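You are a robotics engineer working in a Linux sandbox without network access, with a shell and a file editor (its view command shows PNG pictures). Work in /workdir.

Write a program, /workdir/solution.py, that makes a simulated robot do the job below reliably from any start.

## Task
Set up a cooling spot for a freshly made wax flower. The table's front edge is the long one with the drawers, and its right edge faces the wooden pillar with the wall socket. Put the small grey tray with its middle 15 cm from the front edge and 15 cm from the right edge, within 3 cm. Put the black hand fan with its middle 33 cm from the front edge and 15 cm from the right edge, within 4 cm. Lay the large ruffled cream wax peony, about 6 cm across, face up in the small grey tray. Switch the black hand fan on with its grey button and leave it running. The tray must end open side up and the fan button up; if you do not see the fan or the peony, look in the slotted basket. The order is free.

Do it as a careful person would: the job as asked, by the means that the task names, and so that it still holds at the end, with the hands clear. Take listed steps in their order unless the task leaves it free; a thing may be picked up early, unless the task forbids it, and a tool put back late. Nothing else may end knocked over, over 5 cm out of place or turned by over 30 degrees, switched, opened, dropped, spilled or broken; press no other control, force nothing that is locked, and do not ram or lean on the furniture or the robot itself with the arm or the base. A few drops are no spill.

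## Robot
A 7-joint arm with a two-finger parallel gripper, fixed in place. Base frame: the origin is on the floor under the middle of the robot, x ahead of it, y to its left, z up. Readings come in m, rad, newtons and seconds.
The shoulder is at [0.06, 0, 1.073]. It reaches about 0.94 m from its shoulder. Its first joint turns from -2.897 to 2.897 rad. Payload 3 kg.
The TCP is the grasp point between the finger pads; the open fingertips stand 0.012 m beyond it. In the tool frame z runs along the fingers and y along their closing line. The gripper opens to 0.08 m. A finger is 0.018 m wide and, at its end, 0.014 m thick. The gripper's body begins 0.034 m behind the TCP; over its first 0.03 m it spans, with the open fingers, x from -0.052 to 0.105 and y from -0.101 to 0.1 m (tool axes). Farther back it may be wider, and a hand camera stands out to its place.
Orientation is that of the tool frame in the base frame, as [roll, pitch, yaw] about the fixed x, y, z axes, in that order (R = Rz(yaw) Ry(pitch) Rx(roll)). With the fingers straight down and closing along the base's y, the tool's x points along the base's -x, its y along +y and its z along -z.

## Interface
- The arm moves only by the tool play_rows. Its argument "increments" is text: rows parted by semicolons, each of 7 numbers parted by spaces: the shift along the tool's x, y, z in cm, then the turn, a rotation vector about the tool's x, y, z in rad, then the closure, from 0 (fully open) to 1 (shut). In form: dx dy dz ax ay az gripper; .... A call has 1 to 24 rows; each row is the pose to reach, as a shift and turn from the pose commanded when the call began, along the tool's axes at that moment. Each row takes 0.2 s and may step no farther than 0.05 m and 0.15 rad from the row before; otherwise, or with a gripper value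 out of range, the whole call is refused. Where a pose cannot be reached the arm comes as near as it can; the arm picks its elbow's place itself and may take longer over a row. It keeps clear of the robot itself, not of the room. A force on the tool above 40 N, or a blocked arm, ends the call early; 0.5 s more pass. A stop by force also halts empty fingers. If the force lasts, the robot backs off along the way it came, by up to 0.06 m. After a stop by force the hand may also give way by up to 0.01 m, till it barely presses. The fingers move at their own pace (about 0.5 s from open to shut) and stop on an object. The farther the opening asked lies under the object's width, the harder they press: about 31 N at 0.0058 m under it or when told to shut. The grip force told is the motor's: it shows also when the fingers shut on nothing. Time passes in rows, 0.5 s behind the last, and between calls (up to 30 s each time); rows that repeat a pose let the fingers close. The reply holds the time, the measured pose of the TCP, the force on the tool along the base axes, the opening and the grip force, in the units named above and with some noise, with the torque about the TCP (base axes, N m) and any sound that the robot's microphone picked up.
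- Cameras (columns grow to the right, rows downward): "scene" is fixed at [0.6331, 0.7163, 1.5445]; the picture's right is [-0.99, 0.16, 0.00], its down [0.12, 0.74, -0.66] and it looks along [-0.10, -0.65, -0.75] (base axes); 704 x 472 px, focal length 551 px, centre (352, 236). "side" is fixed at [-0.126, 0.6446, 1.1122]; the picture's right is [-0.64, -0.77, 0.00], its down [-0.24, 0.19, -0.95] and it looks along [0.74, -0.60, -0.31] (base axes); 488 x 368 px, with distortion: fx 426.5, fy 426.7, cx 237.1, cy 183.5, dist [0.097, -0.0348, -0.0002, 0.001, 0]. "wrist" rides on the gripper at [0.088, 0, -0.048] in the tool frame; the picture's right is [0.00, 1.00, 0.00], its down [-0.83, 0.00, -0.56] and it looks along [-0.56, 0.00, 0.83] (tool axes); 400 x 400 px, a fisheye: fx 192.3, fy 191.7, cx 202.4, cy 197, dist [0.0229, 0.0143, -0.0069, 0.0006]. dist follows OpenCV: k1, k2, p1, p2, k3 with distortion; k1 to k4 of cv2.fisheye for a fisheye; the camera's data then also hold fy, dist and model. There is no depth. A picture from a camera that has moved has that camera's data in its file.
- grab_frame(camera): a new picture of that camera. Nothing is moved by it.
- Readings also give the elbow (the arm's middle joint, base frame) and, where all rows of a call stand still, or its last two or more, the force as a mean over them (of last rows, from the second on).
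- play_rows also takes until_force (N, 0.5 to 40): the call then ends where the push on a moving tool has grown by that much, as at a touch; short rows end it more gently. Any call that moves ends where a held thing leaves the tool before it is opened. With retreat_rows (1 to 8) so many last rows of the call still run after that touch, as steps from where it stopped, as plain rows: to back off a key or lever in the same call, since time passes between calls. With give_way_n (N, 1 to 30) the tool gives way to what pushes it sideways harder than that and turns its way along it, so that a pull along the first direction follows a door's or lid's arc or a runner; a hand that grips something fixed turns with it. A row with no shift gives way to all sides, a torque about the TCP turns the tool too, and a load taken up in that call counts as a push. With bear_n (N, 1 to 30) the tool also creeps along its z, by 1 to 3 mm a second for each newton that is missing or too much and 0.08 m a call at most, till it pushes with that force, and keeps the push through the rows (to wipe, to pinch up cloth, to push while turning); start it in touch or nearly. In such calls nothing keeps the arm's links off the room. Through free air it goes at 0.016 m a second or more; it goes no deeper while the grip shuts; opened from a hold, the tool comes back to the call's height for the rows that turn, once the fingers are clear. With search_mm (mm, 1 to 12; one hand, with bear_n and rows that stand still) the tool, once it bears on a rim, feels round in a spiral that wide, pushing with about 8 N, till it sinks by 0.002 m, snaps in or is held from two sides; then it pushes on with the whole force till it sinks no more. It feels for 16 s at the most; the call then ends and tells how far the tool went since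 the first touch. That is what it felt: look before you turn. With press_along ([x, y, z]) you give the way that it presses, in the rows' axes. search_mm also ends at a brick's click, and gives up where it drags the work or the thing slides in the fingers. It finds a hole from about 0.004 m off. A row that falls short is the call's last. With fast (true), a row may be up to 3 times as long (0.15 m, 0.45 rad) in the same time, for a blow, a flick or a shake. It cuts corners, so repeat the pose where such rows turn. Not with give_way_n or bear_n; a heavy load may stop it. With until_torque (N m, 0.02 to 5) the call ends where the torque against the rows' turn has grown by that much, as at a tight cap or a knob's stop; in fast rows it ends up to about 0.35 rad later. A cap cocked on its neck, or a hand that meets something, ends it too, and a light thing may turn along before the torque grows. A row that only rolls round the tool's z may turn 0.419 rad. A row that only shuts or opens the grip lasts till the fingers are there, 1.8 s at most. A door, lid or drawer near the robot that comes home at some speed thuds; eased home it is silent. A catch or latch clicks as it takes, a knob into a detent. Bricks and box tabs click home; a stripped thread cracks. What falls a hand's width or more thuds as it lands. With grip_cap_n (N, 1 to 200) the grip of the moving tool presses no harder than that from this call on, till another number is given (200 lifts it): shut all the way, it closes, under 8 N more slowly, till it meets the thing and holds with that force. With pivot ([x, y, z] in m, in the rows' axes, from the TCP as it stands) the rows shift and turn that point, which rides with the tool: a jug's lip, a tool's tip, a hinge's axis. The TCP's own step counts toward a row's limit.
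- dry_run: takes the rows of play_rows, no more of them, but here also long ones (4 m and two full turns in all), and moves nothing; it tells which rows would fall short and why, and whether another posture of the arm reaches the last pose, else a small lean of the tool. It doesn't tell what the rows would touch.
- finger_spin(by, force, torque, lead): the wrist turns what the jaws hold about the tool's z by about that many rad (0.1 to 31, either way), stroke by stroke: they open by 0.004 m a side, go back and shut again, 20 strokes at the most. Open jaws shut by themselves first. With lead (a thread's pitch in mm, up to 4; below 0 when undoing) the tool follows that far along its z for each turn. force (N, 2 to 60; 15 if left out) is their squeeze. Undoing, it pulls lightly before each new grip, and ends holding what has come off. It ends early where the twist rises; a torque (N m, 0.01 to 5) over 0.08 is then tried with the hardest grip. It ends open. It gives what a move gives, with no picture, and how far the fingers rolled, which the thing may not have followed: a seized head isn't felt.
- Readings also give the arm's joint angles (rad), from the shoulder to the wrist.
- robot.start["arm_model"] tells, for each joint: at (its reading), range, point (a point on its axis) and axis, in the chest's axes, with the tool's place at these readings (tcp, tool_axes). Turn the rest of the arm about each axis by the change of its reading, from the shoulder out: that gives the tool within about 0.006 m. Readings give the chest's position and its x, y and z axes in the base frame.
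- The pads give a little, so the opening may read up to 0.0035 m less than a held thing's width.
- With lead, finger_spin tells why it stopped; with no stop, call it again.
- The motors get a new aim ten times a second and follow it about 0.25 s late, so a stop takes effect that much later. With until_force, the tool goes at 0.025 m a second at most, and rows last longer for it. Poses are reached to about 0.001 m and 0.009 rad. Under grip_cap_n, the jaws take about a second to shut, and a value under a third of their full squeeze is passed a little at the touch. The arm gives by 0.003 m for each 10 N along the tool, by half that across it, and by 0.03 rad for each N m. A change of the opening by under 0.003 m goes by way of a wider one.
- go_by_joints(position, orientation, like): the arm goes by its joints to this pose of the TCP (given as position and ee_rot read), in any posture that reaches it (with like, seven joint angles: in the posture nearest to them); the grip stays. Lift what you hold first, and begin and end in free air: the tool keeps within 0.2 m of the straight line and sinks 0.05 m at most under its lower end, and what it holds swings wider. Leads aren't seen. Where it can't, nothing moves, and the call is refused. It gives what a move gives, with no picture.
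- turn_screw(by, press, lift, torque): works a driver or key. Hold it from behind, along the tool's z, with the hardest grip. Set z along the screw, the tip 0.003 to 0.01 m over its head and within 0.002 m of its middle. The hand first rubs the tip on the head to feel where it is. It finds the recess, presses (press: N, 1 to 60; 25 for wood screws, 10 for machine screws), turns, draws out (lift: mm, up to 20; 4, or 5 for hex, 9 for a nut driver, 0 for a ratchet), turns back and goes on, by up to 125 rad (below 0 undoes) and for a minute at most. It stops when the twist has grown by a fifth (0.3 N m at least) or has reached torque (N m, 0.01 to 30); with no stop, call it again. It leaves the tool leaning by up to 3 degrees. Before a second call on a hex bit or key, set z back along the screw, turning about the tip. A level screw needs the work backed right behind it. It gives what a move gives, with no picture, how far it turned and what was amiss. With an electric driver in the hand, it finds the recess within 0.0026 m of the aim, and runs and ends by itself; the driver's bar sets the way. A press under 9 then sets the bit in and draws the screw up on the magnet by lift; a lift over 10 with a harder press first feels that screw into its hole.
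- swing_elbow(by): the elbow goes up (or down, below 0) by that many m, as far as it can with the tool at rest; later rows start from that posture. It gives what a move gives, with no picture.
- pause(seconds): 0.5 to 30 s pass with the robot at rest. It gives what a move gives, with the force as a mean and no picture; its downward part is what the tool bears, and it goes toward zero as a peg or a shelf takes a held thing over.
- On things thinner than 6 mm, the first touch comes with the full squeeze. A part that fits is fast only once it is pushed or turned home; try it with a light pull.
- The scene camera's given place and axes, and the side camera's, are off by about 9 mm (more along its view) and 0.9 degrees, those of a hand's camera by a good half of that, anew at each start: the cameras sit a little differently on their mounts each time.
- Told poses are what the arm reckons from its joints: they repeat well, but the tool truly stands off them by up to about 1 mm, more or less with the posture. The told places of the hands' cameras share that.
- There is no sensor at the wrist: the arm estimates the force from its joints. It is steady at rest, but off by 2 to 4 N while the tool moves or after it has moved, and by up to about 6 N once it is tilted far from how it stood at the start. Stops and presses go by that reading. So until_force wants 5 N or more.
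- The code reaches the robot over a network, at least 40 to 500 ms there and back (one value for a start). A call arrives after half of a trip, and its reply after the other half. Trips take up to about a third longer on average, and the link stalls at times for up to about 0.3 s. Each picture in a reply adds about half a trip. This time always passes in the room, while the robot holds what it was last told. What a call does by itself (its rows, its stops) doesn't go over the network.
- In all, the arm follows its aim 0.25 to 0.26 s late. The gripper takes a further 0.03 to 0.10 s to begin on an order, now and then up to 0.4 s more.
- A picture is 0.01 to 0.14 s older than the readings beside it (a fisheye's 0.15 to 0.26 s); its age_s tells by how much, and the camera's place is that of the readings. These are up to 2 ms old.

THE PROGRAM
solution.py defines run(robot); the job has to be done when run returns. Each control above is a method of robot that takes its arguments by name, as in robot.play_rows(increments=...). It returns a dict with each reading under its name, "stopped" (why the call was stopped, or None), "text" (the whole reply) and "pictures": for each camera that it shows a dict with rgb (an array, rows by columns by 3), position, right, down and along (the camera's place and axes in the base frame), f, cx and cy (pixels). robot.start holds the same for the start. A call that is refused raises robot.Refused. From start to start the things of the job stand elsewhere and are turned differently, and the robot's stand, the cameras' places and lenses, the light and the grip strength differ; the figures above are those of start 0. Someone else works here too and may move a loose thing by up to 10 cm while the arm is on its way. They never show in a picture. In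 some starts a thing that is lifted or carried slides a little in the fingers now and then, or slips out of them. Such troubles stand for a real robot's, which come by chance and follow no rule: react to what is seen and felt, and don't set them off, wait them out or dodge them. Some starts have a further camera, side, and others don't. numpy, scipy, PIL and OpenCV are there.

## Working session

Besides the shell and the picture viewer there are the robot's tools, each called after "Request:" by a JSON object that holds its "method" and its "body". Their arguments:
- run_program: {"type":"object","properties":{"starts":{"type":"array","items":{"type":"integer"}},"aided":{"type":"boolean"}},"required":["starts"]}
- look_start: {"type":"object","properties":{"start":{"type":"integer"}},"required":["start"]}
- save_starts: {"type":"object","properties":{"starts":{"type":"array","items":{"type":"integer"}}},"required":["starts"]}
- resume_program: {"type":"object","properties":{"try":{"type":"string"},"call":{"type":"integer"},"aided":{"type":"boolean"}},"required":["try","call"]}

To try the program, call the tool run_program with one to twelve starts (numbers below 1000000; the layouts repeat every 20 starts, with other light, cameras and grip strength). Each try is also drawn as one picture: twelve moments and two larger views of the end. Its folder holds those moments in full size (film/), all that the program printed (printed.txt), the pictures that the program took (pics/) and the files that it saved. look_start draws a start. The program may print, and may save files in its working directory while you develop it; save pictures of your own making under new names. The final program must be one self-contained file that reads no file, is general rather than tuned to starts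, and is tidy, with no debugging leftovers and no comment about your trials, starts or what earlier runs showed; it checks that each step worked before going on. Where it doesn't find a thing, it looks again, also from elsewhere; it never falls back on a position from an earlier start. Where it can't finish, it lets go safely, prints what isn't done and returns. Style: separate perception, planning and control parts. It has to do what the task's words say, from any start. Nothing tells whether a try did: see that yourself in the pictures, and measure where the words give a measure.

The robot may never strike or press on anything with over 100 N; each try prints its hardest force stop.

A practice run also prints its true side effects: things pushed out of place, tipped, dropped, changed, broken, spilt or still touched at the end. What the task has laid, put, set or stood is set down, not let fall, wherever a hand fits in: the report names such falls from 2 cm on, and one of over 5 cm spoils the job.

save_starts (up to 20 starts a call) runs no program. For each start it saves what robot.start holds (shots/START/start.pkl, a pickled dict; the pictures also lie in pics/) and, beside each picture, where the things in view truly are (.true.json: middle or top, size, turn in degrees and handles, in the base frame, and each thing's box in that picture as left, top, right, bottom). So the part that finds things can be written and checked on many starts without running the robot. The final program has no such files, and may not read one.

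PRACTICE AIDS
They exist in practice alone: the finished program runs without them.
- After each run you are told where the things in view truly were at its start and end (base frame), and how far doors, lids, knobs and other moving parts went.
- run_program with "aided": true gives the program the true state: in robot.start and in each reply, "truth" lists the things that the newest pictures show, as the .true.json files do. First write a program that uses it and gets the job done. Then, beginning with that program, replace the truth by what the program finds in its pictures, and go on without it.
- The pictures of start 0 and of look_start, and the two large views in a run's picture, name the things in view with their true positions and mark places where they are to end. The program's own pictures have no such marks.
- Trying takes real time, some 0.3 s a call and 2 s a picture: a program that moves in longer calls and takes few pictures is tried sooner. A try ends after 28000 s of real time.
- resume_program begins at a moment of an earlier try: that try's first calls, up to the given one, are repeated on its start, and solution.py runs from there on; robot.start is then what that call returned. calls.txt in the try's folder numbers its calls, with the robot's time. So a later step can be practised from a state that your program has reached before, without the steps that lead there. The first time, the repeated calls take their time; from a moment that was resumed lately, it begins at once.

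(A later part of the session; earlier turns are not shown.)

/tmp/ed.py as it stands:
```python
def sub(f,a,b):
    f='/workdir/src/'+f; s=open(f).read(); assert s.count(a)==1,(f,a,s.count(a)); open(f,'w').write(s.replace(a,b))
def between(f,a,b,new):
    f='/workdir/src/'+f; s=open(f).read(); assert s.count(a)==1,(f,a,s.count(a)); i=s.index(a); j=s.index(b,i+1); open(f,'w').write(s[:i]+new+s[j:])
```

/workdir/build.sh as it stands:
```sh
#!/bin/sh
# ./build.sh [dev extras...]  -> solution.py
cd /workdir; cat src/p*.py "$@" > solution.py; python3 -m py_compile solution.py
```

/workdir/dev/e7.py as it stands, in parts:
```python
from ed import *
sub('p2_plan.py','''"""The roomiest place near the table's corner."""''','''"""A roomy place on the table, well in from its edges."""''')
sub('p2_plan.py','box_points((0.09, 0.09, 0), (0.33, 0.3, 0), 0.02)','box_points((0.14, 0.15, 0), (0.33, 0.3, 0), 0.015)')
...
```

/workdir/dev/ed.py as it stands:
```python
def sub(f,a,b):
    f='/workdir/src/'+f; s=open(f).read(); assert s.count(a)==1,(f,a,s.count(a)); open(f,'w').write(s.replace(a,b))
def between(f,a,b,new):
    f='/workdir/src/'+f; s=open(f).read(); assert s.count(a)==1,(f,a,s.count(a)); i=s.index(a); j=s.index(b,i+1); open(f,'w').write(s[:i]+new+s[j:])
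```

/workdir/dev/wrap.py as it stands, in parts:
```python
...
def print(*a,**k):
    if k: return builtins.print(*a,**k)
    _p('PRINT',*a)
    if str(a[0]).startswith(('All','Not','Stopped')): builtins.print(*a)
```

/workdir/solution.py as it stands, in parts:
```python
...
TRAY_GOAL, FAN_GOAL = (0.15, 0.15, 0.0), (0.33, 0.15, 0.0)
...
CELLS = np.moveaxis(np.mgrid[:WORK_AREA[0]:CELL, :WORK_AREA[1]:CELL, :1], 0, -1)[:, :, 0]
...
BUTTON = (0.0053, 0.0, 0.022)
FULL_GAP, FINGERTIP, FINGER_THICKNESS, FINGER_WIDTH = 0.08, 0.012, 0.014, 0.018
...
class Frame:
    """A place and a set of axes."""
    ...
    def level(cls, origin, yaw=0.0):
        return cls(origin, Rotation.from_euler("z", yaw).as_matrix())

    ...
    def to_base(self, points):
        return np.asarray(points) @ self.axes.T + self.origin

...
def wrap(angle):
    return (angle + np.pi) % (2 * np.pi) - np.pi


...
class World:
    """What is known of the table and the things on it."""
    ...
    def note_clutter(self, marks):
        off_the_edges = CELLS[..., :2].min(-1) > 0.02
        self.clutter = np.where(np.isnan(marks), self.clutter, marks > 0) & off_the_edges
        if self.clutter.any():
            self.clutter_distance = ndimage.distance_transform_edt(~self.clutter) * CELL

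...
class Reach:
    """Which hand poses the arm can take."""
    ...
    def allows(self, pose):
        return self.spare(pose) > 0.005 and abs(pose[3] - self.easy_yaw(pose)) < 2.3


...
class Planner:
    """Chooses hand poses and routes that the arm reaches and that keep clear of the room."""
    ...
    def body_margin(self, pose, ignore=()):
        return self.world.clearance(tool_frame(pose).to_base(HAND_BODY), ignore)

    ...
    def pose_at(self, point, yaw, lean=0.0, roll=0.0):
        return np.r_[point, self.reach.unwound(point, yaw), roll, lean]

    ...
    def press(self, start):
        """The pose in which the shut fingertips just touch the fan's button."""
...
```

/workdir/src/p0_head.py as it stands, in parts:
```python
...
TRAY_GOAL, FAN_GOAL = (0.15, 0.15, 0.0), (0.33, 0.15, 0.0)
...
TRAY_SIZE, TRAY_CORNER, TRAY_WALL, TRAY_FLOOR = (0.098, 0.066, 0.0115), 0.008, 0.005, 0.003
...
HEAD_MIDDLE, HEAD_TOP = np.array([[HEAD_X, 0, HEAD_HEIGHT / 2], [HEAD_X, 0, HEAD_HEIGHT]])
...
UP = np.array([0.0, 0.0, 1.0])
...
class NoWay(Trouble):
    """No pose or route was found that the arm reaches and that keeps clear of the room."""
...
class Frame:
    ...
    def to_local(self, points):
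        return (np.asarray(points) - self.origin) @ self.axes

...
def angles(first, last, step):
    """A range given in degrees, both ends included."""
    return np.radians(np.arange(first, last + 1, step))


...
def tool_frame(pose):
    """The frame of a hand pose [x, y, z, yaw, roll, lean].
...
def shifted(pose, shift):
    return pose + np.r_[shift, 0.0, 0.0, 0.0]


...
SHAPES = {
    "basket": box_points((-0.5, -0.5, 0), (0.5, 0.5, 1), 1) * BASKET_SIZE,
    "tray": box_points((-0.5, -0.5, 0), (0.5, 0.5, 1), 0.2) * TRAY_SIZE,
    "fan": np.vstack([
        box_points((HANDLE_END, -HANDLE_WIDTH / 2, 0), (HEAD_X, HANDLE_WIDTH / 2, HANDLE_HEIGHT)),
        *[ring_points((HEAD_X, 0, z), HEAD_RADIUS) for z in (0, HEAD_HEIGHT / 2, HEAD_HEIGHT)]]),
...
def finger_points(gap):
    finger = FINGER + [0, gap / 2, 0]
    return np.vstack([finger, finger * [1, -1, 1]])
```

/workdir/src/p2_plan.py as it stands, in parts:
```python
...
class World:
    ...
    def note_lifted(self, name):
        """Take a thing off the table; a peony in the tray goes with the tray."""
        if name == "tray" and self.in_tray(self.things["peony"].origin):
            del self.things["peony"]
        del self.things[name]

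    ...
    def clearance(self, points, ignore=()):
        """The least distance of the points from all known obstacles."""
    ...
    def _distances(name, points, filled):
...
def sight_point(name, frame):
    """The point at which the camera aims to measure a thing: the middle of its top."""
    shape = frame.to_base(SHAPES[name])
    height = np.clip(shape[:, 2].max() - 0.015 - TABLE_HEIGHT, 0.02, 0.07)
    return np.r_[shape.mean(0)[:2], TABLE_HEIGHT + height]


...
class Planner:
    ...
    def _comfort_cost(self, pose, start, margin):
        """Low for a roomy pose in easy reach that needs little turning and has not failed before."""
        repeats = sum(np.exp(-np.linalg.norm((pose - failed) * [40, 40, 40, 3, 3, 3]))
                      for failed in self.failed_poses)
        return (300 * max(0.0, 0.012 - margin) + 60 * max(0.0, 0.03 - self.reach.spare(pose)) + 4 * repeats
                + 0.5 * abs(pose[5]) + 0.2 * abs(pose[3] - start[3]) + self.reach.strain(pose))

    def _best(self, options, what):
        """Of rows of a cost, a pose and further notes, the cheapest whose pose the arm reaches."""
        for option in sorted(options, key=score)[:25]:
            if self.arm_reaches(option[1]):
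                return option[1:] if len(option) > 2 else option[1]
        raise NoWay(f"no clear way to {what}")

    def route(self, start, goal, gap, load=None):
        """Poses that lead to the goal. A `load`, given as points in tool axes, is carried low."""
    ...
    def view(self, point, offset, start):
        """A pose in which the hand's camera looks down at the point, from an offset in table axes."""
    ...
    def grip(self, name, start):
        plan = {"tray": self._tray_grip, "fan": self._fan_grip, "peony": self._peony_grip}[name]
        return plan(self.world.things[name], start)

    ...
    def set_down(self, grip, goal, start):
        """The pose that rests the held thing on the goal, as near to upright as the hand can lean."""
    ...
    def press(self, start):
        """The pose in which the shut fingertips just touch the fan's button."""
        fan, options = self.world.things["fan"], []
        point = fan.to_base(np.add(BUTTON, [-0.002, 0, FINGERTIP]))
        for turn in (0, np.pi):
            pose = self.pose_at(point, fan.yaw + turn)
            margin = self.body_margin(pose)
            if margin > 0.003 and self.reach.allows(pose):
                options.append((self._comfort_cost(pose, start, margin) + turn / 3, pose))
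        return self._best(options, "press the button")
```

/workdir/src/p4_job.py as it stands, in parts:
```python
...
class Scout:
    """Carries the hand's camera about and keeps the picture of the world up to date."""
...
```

View /workdir/runs/025_start2022/film.png

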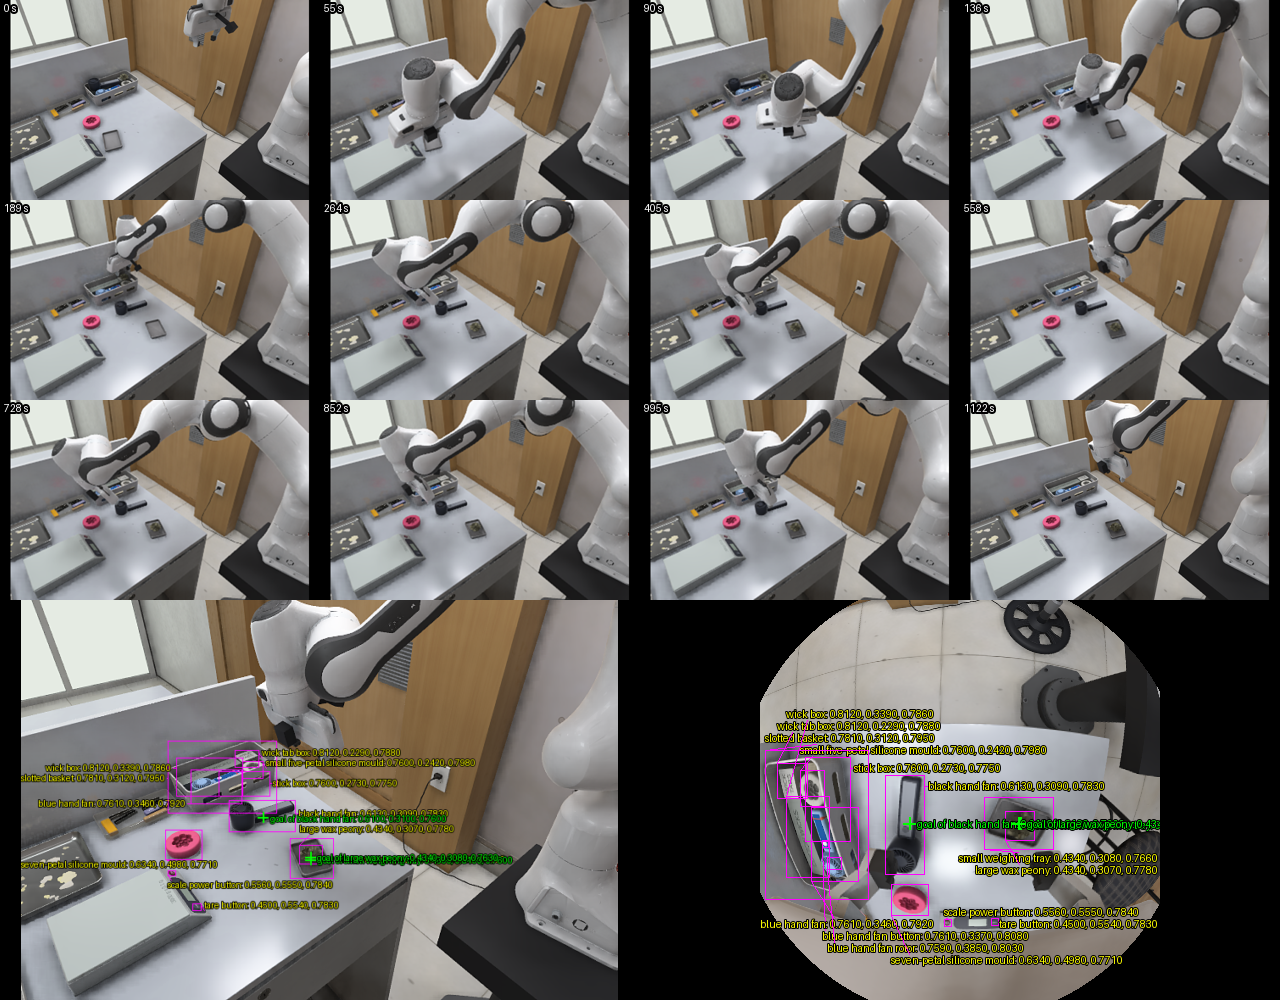

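```bash
cd /workdir; ls runs/025_start2022; ls runs/025_start2022/pics | wc -l; sed -n 140,215p runs/025_start2022/calls.txt | cut -c1-110; cat dev/resume.py dev/wrap.py
```

```text
calls.txt
film
film.png
pics
printed.txt
solution.py
654
140 244.2 s grab_frame
141 245.5 s pause
142 245.6 s grab_frame
143 246.9 s pause
144 247.0 s grab_frame
145 248.4 s pause
146 248.5 s grab_frame
147 249.9 s pause
148 250.0 s grab_frame
149 251.5 s pause
150 251.6 s grab_frame
151 253.1 s pause
152 253.2 s grab_frame
153 255.2 s play_rows
154 256.4 s play_rows
155 260.3 s play_rows
156 260.5 s dry_run
157 264.2 s play_rows
158 264.3 s grab_frame
159 264.6 s dry_run
160 267.0 s play_rows
161 267.1 s grab_frame
162 267.5 s dry_run
163 270.2 s play_rows
164 270.3 s grab_frame
165 270.7 s dry_run
166 273.1 s play_rows
167 275.8 s pause
168 275.8 s grab_frame
169 277.0 s pause
170 277.1 s grab_frame
171 278.5 s pause
172 278.6 s grab_frame
173 279.9 s pause
174 280.0 s grab_frame
175 281.4 s pause
176 281.5 s grab_frame
177 282.9 s pause
178 283.0 s grab_frame
179 284.5 s pause
180 284.6 s grab_frame
181 286.1 s pause
182 286.2 s grab_frame
183 288.1 s play_rows
184 289.3 s play_rows
185 293.2 s play_rows
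186 293.4 s dry_run
187 297.1 s play_rows
188 297.2 s grab_frame
189 297.5 s dry_run
190 300.0 s play_rows
191 300.1 s grab_frame
192 300.4 s dry_run
193 303.0 s play_rows
194 303.1 s grab_frame
195 303.5 s dry_run
196 306.0 s play_rows
197 308.6 s pause
198 308.7 s grab_frame
199 309.9 s pause
200 310.0 s grab_frame
201 311.3 s pause
202 311.4 s grab_frame
203 312.7 s pause
204 312.8 s grab_frame
205 314.2 s pause
206 314.3 s grab_frame
207 315.7 s pause
208 315.8 s grab_frame
209 317.3 s pause
210 317.4 s grab_frame
211 318.9 s pause
212 319.0 s grab_frame
213 320.9 s play_rows
214 322.2 s play_rows
215 326.1 s play_rows

# dev: when resuming in the middle, rise first
_run2=run
def run(robot):
    a=Arm(robot); print(repr(robot.dry_run(increments="0 0 -1 0 0 0 0").get('would fall short','NOKEY')), 'arm_model' in robot.start)
    a.move(shifted(a.pose,max(0.01,1.03-a.pose[2])*UP)); a.set_gap(0.08)
    st=dict(robot.start); st.update(a.reading); st['pictures']=robot.grab_frame(camera='scene')['pictures']
    if 'arm_model' not in st: st['arm_model']=pickle.load(open('/workdir/shots/0/start.pkl','rb'))['arm_model']
    robot.start=st
    _run2(robot)


# ---------------- dev logging ----------------
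import pickle, time, sys, io, contextlib, traceback
np.set_printoptions(precision=3,suppress=True,linewidth=200)
_NAMES={'small weighing tray':'tray','black hand fan':'fan','large wax peony':'peony'}
_OFFS={'tray':90,'fan':180,'peony':0}
_L=[]; _T={}; _F=open('out.txt','w'); _tag=['']
def _p(*a): print(*a,file=_F,flush=True)
def _up(r):
    for t in r.get('truth',[]):
        if t['name'] in _NAMES and 'centre' in t:
            n=_NAMES[t['name']]
            if n in _T and (np.linalg.norm(np.subtract(_T[n]['centre'],t['centre']))>0.003): _p('TRUTH',n,_T[n]['centre'],'->',t['centre'],t['yaw'],t['tilt'])
            _T[n]=t
def _wrap(cls,name,before=None,after=None):
    f=getattr(cls,name) if cls else globals()[name]
    def g(*a,**k):
        if before: before(*a,**k)
        r=f(*a,**k)
        if after: after(r,*a,**k)
        return r
    g.__name__=name
    if cls: setattr(cls,name,g)
    else: globals()[name]=g
def _tagger(t):
    def b(s,*a,**k): _tag[0]=' '.join([t]+[x for x in a if isinstance(x,str)]); _p('==',_tag[0])
    return b
def _played(r,s,poses,**k):
    l=s.reading; _p('  %.1f'%l['time_s'],poses[-1],'err',((np.array(l['position'])-poses[-1][:3])*1000).round(1),l['force'],l['finger_gap'],l['grasp_force'],l['joint angles'],l.get('heard',''),(r or '')[:100])
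def _snapped(v,s):
    r=s.robot._last; _up(r); _L.append(dict(pictures=r['pictures'],reading={k:x for k,x in s.arm.reading.items() if k not in('truth','pictures')},tag=_tag[0],T=dict(_T),load=s.load,err=s.calibration.error.copy()))
def _located(f,s,n):
    _L[-1]['found']=(f.origin,f.axes); _L[-1]['table']=(s.world.table.origin,s.world.table.axes); _L[-1]['clutter']=s.world.clutter
    _p('LOC',n,s.world.table.to_local(f.origin),'yaw %.0f tilt %.0f'%(np.degrees(f.yaw-s.world.table.yaw),np.degrees(f.tilt)),'err',((f.origin-[*_T[n]['centre'][:2],_T[n]['foot_top_z'][0]])*1000).round(1) if n in _T else '',_T[n]['tilt'] if n in _T else '','cal',(s.calibration.error*1000).round(1))
for _n in ('_find_table','still_there','fan_runs'): _wrap(Scout,_n,_tagger(_n))
_wrap(Scout,'survey',_tagger('survey'),lambda r,s:_p('TABLE',s.world.table.origin,np.degrees(s.world.table.yaw)))
_wrap(Scout,'locate',_tagger('look'),_located)
for _n in ('_pick','_rake_fan','_set_down','_release','let_go','_press_button'): _wrap(Job,_n,_tagger(_n))
_wrap(Arm,'_play',None,_played); _wrap(Scout,'snap',None,_snapped)
_wrap(None,'rotor_flicker',None,lambda r,*a:_p('FLICKER',r))
_wrap(Finder,'_fit',None,lambda r,s,v,f,sp:(len(v)>1 or _tag[0].startswith('still')) and _p('   fit',len(v),'%.2f'%r[0],'moved %.1f'%(1000*level_distance(r[1].origin,f.origin))))
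_run=run
class _Spy:
    def __init__(s,r): s._r=r
    def __getattr__(s,n): return getattr(s._r,n)
    def grab_frame(s,**k): s._last=s._r.grab_frame(**k); return s._last
def run(robot):
    _up(robot.start); t=time.process_time()
    try: _run(_Spy(robot))
    finally:
        _p('CPU',time.process_time()-t); pickle.dump(dict(start=robot.start,log=_L),open('log.pkl','wb'))
def _dry(s,**k):
    r=s._r.dry_run(**k)
    if 'row' in str(r.get('would fall short'))[:4]: _p('   DRY',r['text'][:200])
    return r
_Spy.dry_run=_dry
_wrap(Planner,'set_down',None,lambda r,*a:_p('   SETDOWN',r,'tilt %.0f'%np.degrees((tool_frame(r)@a[1].held).tilt)))
import builtins
def print(*a,**k):
    if k: return builtins.print(*a,**k)
    _p('PRINT',*a)
    if str(a[0]).startswith(('All','Not','Stopped')): builtins.print(*a)
```

```bash
cd /workdir
cat > dev/sweep.py <<'E'
import sys,pickle,json,glob,itertools,time; sys.path.insert(0,'/workdir')
from solution import *
np.set_printoptions(precision=3,suppress=True,linewidth=200)
def setup(n):
    st=pickle.load(open(f'/workdir/shots/{n}/start.pkl','rb'))
    top=None
    for f in glob.glob(f'/workdir/shots/{n}/**/*.true.json',recursive=True):
        d=json.load(open(f)); d=d if isinstance(d,list) else d.get('things',d)
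        for t in d:
            if t['name']=='white desk top': top=t
    p=top.get('top') or top.get('centre'); yaw=np.radians(top['yaw']+90)
    table=Frame.level([p[0],p[1],0.76],yaw)@Frame.level([-0.21,-0.19,0])
    w=World(table); w.things['basket']=table@Frame.level([0.5,0.153,0],np.pi/2)
    c=CELLS; m=(np.hypot(c[...,0]-0.354,c[...,1]-0.338)<0.034)|((abs(c[...,0]-0.22)<0.09)&(c[...,1]>0.375)&(c[...,1]<0.61))
    w.note_clutter(m.astype(float))
    r=Reach(st); pl=Planner(w,r,lambda p:True)
    start=pl.pose_at(table.to_base([0.24,0.08,0.2]),yaw+np.pi/2,-0.25)
    return w,pl,start
if __name__=='__main__':
    for n in (2,1,8):
        w,pl,start=setup(n); T=w.table
        w.things['tray']=T@Frame.level(TRAY_GOAL,2.8); w.things['peony']=T@Frame.level([.15,.15,.003])
        for dx in (-0.02,0,0.003,0.01,0.02):
            out=''
            for yaw in range(0,360,10):
                w.things['fan']=f=T@Frame.level([0.33+dx,0.15,0],np.radians(yaw))
                try: p=pl.press(start); out+='%4d'%round(np.degrees(wrap(2*(p[3]-f.yaw))/2))
                except NoWay: out+='   X'
            print(n,dx,out)
    w,pl,start=setup(2); T=w.table; w.things['fan']=f=T@Frame.level([0.333,0.149,0],np.radians(80))
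    p=pl.pose_at(f.to_base(np.add(BUTTON,[-0.002,0,FINGERTIP])),f.yaw); print(pl.body_margin(p),pl.body_margin(p,['basket']),pl.reach.allows(p))
E
python3 dev/sweep.py
```

```text
2 -0.02    0   0   0   0   0   0   0   0   0   0   0   0   0   0   0   0   0   0   0   0   0   0   0   0   0   0   0   0   0   0   0   0   0   0   0   0
2 0    0   0   0   0   0   0   0   0   0   0   0   0   0   0   0   0   0   0   0   0   0   0   0   0   0   0   0   0   0   0   0   0   0   0   0   0
2 0.003    0   0   0   0   0   0   0   X   X   0   X   0   0   0   0   0   0   0   0   0   0   0   0   0   0   0   X   0   X   X   0   0   0   0   0   0
2 0.01    0   0   0   0   0   0   X   X   X   X   X   X   X   0   0   0   0   0   0   0   0   0   0   0   X   X   X   X   X   X   X   0   0   0   0   0
2 0.02    0   0   0   0   0   X   X   X   X   X   X   X   X   X   0   0   0   0   0   0   0   0   0   X   X   X   X   X   X   X   X   X   0   0   0   0
1 -0.02    0   0   0   0   0   0   0   0   0   0   0   0   0   0   0   0   0   0   0   0   0   0   0   0   0   0   0   0   0   0   0   0   0   0   0   0
1 0    0   0   0   0   0   0   0   0   0   0   0   0   0   0   0   0   0   0   0   0   0   0   0   0   0   0   0   0   0   0   0   0   0   0   0   0
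1 0.003    0   0   0   0   0   0   0   X   X   0   X   0   0   0   0   0   0   0   0   0   0   0   0   0   0   0   X   0   X   X   0   0   0   0   0   0
1 0.01    0   0   0   0   0   0   X   X   X   X   X   X   X   0   0   0   0   0   0   0   0   0   0   0   X   X   X   X   X   X   X   0   0   0   0   0
1 0.02    0   0   0   0   0   X   X   X   X   X   X   X   X   X   0   0   0   0   0   0   0   0   0   X   X   X   X   X   X   X   X   X   0   0   0   0
8 -0.02    0   0   0   0   0   0   0   0   0   0   0   0   0   0   0   0   0   0   0   0   0   0   0   0   0   0   0   0   0   0   0   0   0   0   0   0
8 0    0   0   0   0   0   0   0   0   0   0   0   0   0   0   0   0   0   0   0   0   0   0   0   0   0   0   0   0   0   0   0   0   0   0   0   0
8 0.003    0   0   0   0   0   0   0   X   X   0   X   0   0   0   0   0   0   0   0   0   0   0   0   0   0   0   X   0   X   X   0   0   0   0   0   0
8 0.01    0   0   0   0   0   0   X   X   X   X   X   X   X   0   0   0   0   0   0   0   0   0   0   0   X   X   X   X   X   X   X   0   0   0   0   0
8 0.02    0   0   0   0   0   X   X   X   X   X   X   X   X   X   0   0   0   0   0   0   0   0   0   X   X   X   X   X   X   X   X   X   0   0   0   0
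0.0017597495265224174 0.021053503271427344 True
```

```bash
cd /workdir && python3 - <<'E'
import sys; sys.path.insert(0,'dev')
from ed import sub
sub('p2_plan.py','''        for turn in (0, np.pi):
            pose = self.pose_at(point, fan.yaw + turn)
            margin = self.body_margin(pose)
            if margin > 0.003 and self.reach.allows(pose):
                options.append((self._comfort_cost(pose, start, margin) + turn / 3, pose))
''','''        for turn, skew in itertools.product((0, np.pi), angles(-60, 60, 10)):
            pose = self.pose_at(point, fan.yaw + turn + skew)
            margin = self.body_margin(pose)
            if margin > 0.003 and self.reach.allows(pose):
                options.append((self._comfort_cost(pose, start, margin) + turn / 3 + abs(skew), pose))
''')
E
./build.sh; python3 dev/sweep.py | head -5; python3 - <<'E'
import sys; sys.path.insert(0,'/workdir/dev')
from sweep import *
w,pl,start=setup(2); T=w.table; w.things['fan']=f=T@Frame.level([0.333,0.149,0],np.radians(80))
for s in range(0,91,10):
    p=pl.pose_at(f.to_base(np.add(BUTTON,[-0.002,0,FINGERTIP-0.002])),f.yaw+np.radians(s))
    print(s,'%.4f'%World._distances('fan',f.to_local(tool_frame(p).to_base(finger_points(0))),0)[0].min(),'%.4f'%pl.body_margin(p))
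E
```

```text
2 -0.02    0   0   0   0   0   0   0   0   0   0   0   0   0   0   0   0   0   0   0   0   0 -10 -20 -30 -40   0   0   0  30  20  10   0   0   0   0   0
2 0    0   0   0   0   0   0 -10 -20 -30  40  30  20  10   0   0   0 -10 -20 -30 -40   0 -10   0   0 -10  60  50  40  30  20  10   0   0   0   0   0
2 0.003    0   0   0   0   0 -10 -10 -20 -30  40  30  20  10   0   0   0 -10 -20 -30 -40 -50   0   0   0 -10  60  50  40  30  20  20  10   0   0   0   0
2 0.01    0   0   0   0   0 -10 -20 -30 -40 -50 -60  30  20  10   0 -10 -20 -30 -40 -50 -60   0   0 -10 -20 -30  60  50  40  30  20  10   0   0   0   0
2 0.02    0   0   0   0 -10 -20 -30 -40 -50 -60  50  60  60  50  40  30  20  10   0 -10 -20 -30 -40 -50 -60 -40 -50  60  50  40  30  20  10   0   0   0
0 0.0105 0.0018
10 0.0090 0.0034
20 0.0067 0.0018
30 0.0034 0.0031
40 0.0004 0.0071
50 -0.0010 0.0106
60 -0.0010 0.0150
70 -0.0010 0.0078
80 -0.0010 0.0045
90 -0.0005 0.0044
```

```bash
cd /workdir && cat > dev/sweep2.py <<'E'
import sys; sys.path.insert(0,'/workdir/dev')
from sweep import *
import collections
seed=int(sys.argv[1]); rng=np.random.default_rng(seed); cnt=collections.Counter(); t0=time.time()
def free(w,name,fr):
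    loc=w.table.to_local(fr.to_base(SHAPES[name]))
    return loc[:,:2].min()>0 and w.clearance(fr.to_base(SHAPES[name]),['table',name]+(['peony'] if name=='tray' else []))>0.004
def disc(r):
    a=rng.uniform(0,6.28); return r*np.sqrt(rng.uniform())*np.array([np.cos(a),np.sin(a),0])
def attempt(tag,fn,info):
    cnt[tag]+=1
    try: return fn()
    except NoWay as e: cnt[tag+' FAIL']+=1; print(tag,e,info,flush=True)
while time.time()-t0<480:
    n=int(rng.integers(20)); w,pl,start=setup(n); T=w.table
    def desc(): return (n,{k:(T.to_local(v.origin),round(np.degrees(wrap(v.yaw-T.yaw)))) for k,v in w.things.items() if k!='basket'})
    def move(name,goal):
        g=pl.grip(name,start); pl.route(start,g.way[0],g.gap); keep=dict(w.things); w.note_lifted(name)
        try:
            up=shifted(g.way[-1],0.04*UP); p=pl.set_down(g,goal,up); pl.route(up,shifted(p,0.018*UP),g.widths[0]+.005,g.load)
            if (tool_frame(p)@g.held).tilt>0.3: raise NoWay('not upright')
        finally: w.things=keep
    def looks(name):
        for o in Scout.EYE_OFFSETS: pl.route(start,pl.view(sight_point(name,w.things[name]),o,start),0.08)
    w.things['tray']=T@Frame.level(TRAY_GOAL+disc(0.015),rng.uniform(0,6.28))
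    w.things['fan']=T@Frame.level(FAN_GOAL+disc(0.02),rng.uniform(0,6.28))
    w.things['peony']=T@Frame.level([0.519,0.07,0.052]+disc(0.003))
    attempt('peony',lambda:move('peony',w.things['tray'].to_base(TRAY_FLOOR*UP)),desc())
    while not free(w,'peony',fr:=T@Frame.level([rng.uniform(.03,.42),rng.uniform(.03,.3),0])): pass
    w.things['peony']=fr
    attempt('look',lambda:looks('peony'),desc())
    attempt('peony table',lambda:move('peony',w.things['tray'].to_base(TRAY_FLOOR*UP)),desc())
    w.things['peony']=w.things['tray']@Frame.level([0,0,.003])
    attempt('press',lambda:(pl.route(start,shifted(pl.press(start),0.08*UP),0.08),pl.view(w.things['fan'].to_base(HEAD_TOP),0.09*UP,start)),desc())
    old=w.things['fan']
    while not free(w,'fan',fr:=T@Frame.level(FAN_GOAL+disc(0.1),rng.uniform(0,6.28))): pass
    w.things['fan']=fr
    attempt('look',lambda:looks('fan'),desc())
    attempt('fan moved',lambda:move('fan',T.to_base(FAN_GOAL)),desc())
    w.things['fan']=old
    while not free(w,'tray',fr:=T@Frame.level((TRAY_GOAL if rng.uniform()<.5 else (0.22,0.3,0))+disc(0.1),rng.uniform(0,6.28))): pass
    w.things['tray']=fr; w.things['peony']=w.things['tray']@Frame.level([0,0,.003]+disc(0.005))
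    attempt('look',lambda:looks('tray'),desc())
    attempt('tray moved',lambda:move('tray',T.to_base(TRAY_GOAL)),desc())
print(cnt)
E
(OMP_NUM_THREADS=1 python3 dev/sweep2.py 1 > /tmp/s1.txt 2>&1 &) ; OMP_NUM_THREADS=1 python3 dev/sweep2.py 2 > /tmp/s2.txt 2>&1; sleep 25; cat /tmp/s1.txt /tmp/s2.txt | sed 's/array//g' | cut -c1-230
```

```text
tray moved no clear way to grip the tray (2, {'tray': (([0.22 , 0.332, 0.   ]), 171), 'fan': (([0.321, 0.162, 0.   ]), 154), 'peony': (([0.222, 0.334, 0.003]), 171)})
Counter({'look': 75, 'peony': 25, 'peony table': 25, 'press': 25, 'fan moved': 25, 'tray moved': 25, 'tray moved FAIL': 1})
Counter({'look': 81, 'peony': 27, 'peony table': 27, 'press': 27, 'fan moved': 27, 'tray moved': 27})
```

```bash
cd /workdir && python3 - <<'E'
import sys; sys.path.insert(0,'dev')
from ed import between
between('p2_plan.py','    def press(self, start):','        return self._best(options, "press the button")','''    def press(self, start):
        """The pose in which the shut fingertips just touch the fan's button.

        The hand turns askew where its body needs the room, and then keeps farther from the fan's head.
        """
        fan, options = self.world.things["fan"], []
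        for turn, skew in itertools.product((0, np.pi), angles(-60, 60, 10)):
            point = fan.to_base(np.add(BUTTON, [-0.002 - 0.005 * abs(np.sin(skew)), 0, FINGERTIP]))
            pose = self.pose_at(point, fan.yaw + turn + skew)
            margin = self.body_margin(pose)
            if margin > 0.003 and self.reach.allows(pose):
                options.append((self._comfort_cost(pose, start, margin) + turn / 3 + 3 * abs(skew), pose))
''')
E
./build.sh; python3 dev/sweep.py | sed -n '2,5p;12,15p'; python3 - <<'E'
import sys; sys.path.insert(0,'/workdir/dev')
from sweep import *
w,pl,start=setup(2); T=w.table; w.things['fan']=f=T@Frame.level([0.333,0.149,0],np.radians(80))
for s in range(-60,61,10):
    p=pl.pose_at(f.to_base(np.add(BUTTON,[-0.002-0.005*abs(np.sin(np.radians(s))),0,FINGERTIP-0.002])),f.yaw+np.radians(s))
    print(s,'%.4f'%World._distances('fan',f.to_local(tool_frame(p).to_base(finger_points(0))),0)[0].min(),'%.4f'%pl.body_margin(p))
E
cat > dev/skew.py <<'E'

# dev: force the most skewed press
_angles=angles
def angles(a,b,c): return np.radians([-60,60]) if (a,b,c)==(-60,60,10) else _angles(a,b,c)
E
./build.sh dev/wrap.py dev/skew.py dev/resume.py
```

```text
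2 0    0   0   0   0   0   0 -10 -20 -30   0  20  10   0   0   0   0 -10 -20   0   0   0   0   0   0   0 -10 -20   0  30  20  10   0   0   0   0   0
2 0.003    0   0   0   0   0   0 -10 -20 -30 -40  30  20  10   0   0   0 -10   0   0   0   0   0   0   0 -10 -20 -30  40  30  20  10   0   0   0   0   0
2 0.01    0   0   0   0   0 -10 -20 -30 -40 -50  40  30  10  10   0 -10 -20   0   0   0   0   0   0 -10 -20 -30 -40  50  40  30  20  10   0   0   0   0
2 0.02    0   0   0   0 -10 -20 -30 -40 -50 -60  40  30  20  10   0   0   0  10   0 -10   0   0 -10 -20 -30 -40 -50  60  50  40  30  20  10   0   0   0
8 0    0   0   0   0   0   0 -10 -20 -30   0  20  10   0   0   0   0 -10 -20   0   0   0   0   0   0   0 -10 -20   0  30  20  10   0   0   0   0   0
8 0.003    0   0   0   0   0   0 -10 -20 -30  40  30  20  10   0   0   0 -10   0   0   0   0   0   0   0 -10 -20 -30  40  30  20  10   0   0   0   0   0
8 0.01    0   0   0   0   0 -10 -20 -30 -40 -50  40  30  10  10   0 -10 -20   0   0   0   0   0   0 -10 -20 -30 -40  50  40  30  20  10   0   0   0   0
8 0.02    0   0   0   0 -10 -20 -30 -40 -50 -60  40  30  20  10   0   0   0  10   0 -10   0   0 -10 -20 -30 -40 -50  60  50  40  30  20  10   0   0   0
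-60 0.0015 0.0190
-50 0.0020 0.0190
-40 0.0035 0.0190
-30 0.0057 0.0109
-20 0.0083 0.0071
-10 0.0098 0.0032
0 0.0105 0.0018
10 0.0098 0.0036
20 0.0083 0.0021
30 0.0057 0.0035
40 0.0035 0.0072
50 0.0020 0.0111
60 0.0015 0.0157
```

Request:
{"method": "resume_program", "body": {"try": "025_start2022", "call": 155}}

```text
start 2022: the program ran to its end; ended at 485 s after 176 calls; force stops 0; side effects: none; picture: runs/026_start2022/film.png
truly, at the start (base frame, m): small weighing tray middle [0.491, 0.48, 0.766], turned -109.0 degrees; white desk top top [0.49, 0.35, 0.76], turned -90.0 degrees; black hand fan middle [0.801, 0.342, 0.831], turned -103.0 degrees; large wax peony middle [0.799, 0.229, 0.826], turned -70.0 degrees; small weighing tray top [0.491, 0.48, 0.763], turned -109.0 degrees
truly, at the end (base frame, m): small weighing tray middle [0.434, 0.308, 0.766], turned -110.0 degrees; white desk top top [0.49, 0.35, 0.76], turned -90.0 degrees; black hand fan middle [0.615, 0.311, 0.783], turned -99.0 degrees; large wax peony middle [0.434, 0.307, 0.778], turned -10.0 degrees; small weighing tray top [0.434, 0.308, 0.763], turned -110.0 degrees; small five-petal silicone mould middle [0.76, 0.242, 0.798], turned -90.0 degrees; blue hand fan button middle [0.761, 0.337, 0.808], slid to -0.0 (shut 0.0, open 0.002); stick box middle [0.76, 0.273, 0.775], turned -90.0 degrees; blue hand fan middle [0.761, 0.346, 0.792], turned -87.0 degrees; blue hand fan rotor middle [0.759, 0.385, 0.803], turned to 0.0 degrees (shut 0.0, open 360.0); slotted basket middle [0.781, 0.312, 0.795], turned -90.0 degrees; wick tab box middle [0.812, 0.229, 0.788], turned -90.0 degrees; seven-petal silicone mould middle [0.634, 0.498, 0.771], turned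 -75.0 degrees; wick box middle [0.812, 0.339, 0.786], turned -90.0 degrees; scale power button middle [0.556, 0.555, 0.784], slid to -0.0 (shut 0.0, open 0.002); tare button middle [0.45, 0.554, 0.783], slid to -0.0 (shut 0.0, open 0.002)
truly, parts that move: tare button slides from 0 (shut) to 2 (open) mm: -0 at the start, -0 to -0 on the way, -0 at the end; scale power button slides from 0 (shut) to 2 (open) mm: -0 at the start, -0 to -0 on the way, -0 at the end; drawer lock turns from 0 (shut) to 90 (open) degrees: -0 at the start, -0 to -0 on the way, -0 at the end; lockable drawer slides from 0 (shut) to 330 (open) mm: 0 at the start, 0 to 0 on the way, 0 at the end; black hand fan rotor turns from 0 (shut) to 360 (open) degrees: 0 at the start, 0 to 1.83204e+06 on the way, 1.83204e+06 at the end; black hand fan button slides from 0 (shut) to 2 (open) mm: -0 at the start, -0 to 1.1 on the way, -0 at the end; blue hand fan rotor turns from 0 (shut) to 360 (open) degrees: 0 at the start, 0 to 0 on the way, 0 at the end; blue hand fan button slides from 0 (shut) to 2 (open) mm: -0 at the start, -0 to -0 on the way, -0 at the end
All done.
```

```bash
cd /workdir && grep -A14 '== _press_button' runs/026_start2022/out.txt | cut -c1-230; grep -c '== _press_button' runs/026_start2022/out.txt; grep 'FLICKER\|LOC fan' runs/026_start2022/out.txt | cut -c1-80
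```

```text
== _press_button
  379.4 [0.614 0.307 0.874 2.442 0.    0.   ] err [-0.3 -0.3 -0.6] [-0.9, -0.7, -0.3] 0.0799 0.1 [-0.141, 0.646, 0.705, 1.871, -0.555, 0.829, -1.588]  
== still_there fan
   fit 1 0.47 moved 1.2
  381.2 [ 0.614  0.307  0.874  2.441 -0.001  0.001] err [-0.2 -0.1 -0.3] [-1.0, -0.5, -0.6] 0.0 21.5 [-0.141, 0.646, 0.705, 1.871, -0.555, 0.829, -1.588]  
  383.0 [0.614 0.307 0.802 2.442 0.    0.   ] err [ 0.2 -1.3 -0.4] [-0.7, -0.8, -0.6] 0.0 22.1 [-0.07, 0.775, 0.609, 1.847, -0.648, 0.728, -1.538]  
  386.5 [0.614 0.307 0.786 2.442 0.    0.   ] err [-0.4  0.   7.4] [-2.1, -0.8, 0.3] 0.0 21.7 [-0.059, 0.791, 0.597, 1.841, -0.656, 0.717, -1.531] click stopped in row 14: the force on the tool changed by as much as was asked; the
  388.1 [0.614 0.307 0.874 2.442 0.    0.   ] err [-0.2  0.2 -0.5] [-3.6, 0.2, -3.9] 0.0 21.6 [-0.131, 0.642, 0.695, 1.871, -0.55, 0.829, -1.592]  
  389.7 [ 0.614  0.307  0.874  2.443 -0.    -0.001] err [-0.   0.3 -0.2] [-3.2, 0.0, -3.5] 0.0799 0.0 [-0.129, 0.642, 0.695, 1.871, -0.55, 0.829, -1.592]  
== look fan
  392.9 [ 0.586  0.401  0.878  2.096  0.    -0.5  ] err [-0.1  0.2 -0.3] [0.2, 1.6, 0.1] 0.0799 0.0 [0.408, 0.707, 0.442, 1.616, -0.843, 1.187, -0.86]  
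  395.9 [ 0.526  0.351  0.868  2.096  0.    -0.5  ] err [ 0.  -0.2  0. ] [-0.7, -0.1, -1.2] 0.0799 0.1 [0.337, 0.517, 0.461, 1.96, -0.852, 1.044, -0.771]  
  399.5 [0.613 0.342 0.914 1.573 0.    0.   ] err [ 0.7 -0.9  0. ] [-0.7, 0.4, -2.0] 0.0799 0.0 [0.072, 0.555, 0.539, 1.798, -0.354, 0.887, -0.801]  
   fit 3 0.54 moved 3.2
LOC fan [0.333 0.153 0.   ] yaw 81 tilt 1 err   cal [ -0.9   1.4  -6.3  -3.8   0.6 -12.2]
1
LOC fan [0.331 0.15  0.   ] yaw 80 tilt 1 err   cal [ -0.6   1.3  -6.2  -3.9   0
LOC fan [ 0.331  0.151 -0.   ] yaw 80 tilt 1 err   cal [ -0.8   1.4  -6.3  -3.8 
FLICKER 0.0011601265072935338
LOC fan [0.333 0.153 0.   ] yaw 81 tilt 1 err   cal [ -0.9   1.4  -6.3  -3.8   0
FLICKER 0.05157678259431789
LOC fan [ 0.333  0.153 -0.   ] yaw 81 tilt 0 err   cal [ -0.9   1.4  -6.3  -3.8 
LOC fan [0.333 0.153 0.   ] yaw 81 tilt 1 err   cal [ -0.9   1.4  -6.3  -3.8   0
FLICKER 0.044751502132318204
```

```bash
cd /workdir && ./build.sh && cp solution.py solution_v3.py && awk 'length>110' solution.py; grep -c 'open(\|pickle' solution.py; tail -12 solution.py
```

```text
0
        arm.set_gap(FULL_GAP)


def run(robot):
    goals = ("the tray in its place", "the fan in its place", "the peony in the tray", "the fan running")
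    done = dict.fromkeys(goals, False)
    try:
        Job(robot).run(done)
    except (Lost, Trouble, robot.Refused) as reason:
        print(f"Stopped: {reason}")
    undone = [goal for goal in goals if not done[goal]]
    print("Not done: " + "; ".join(undone) if undone else "All done.")
```

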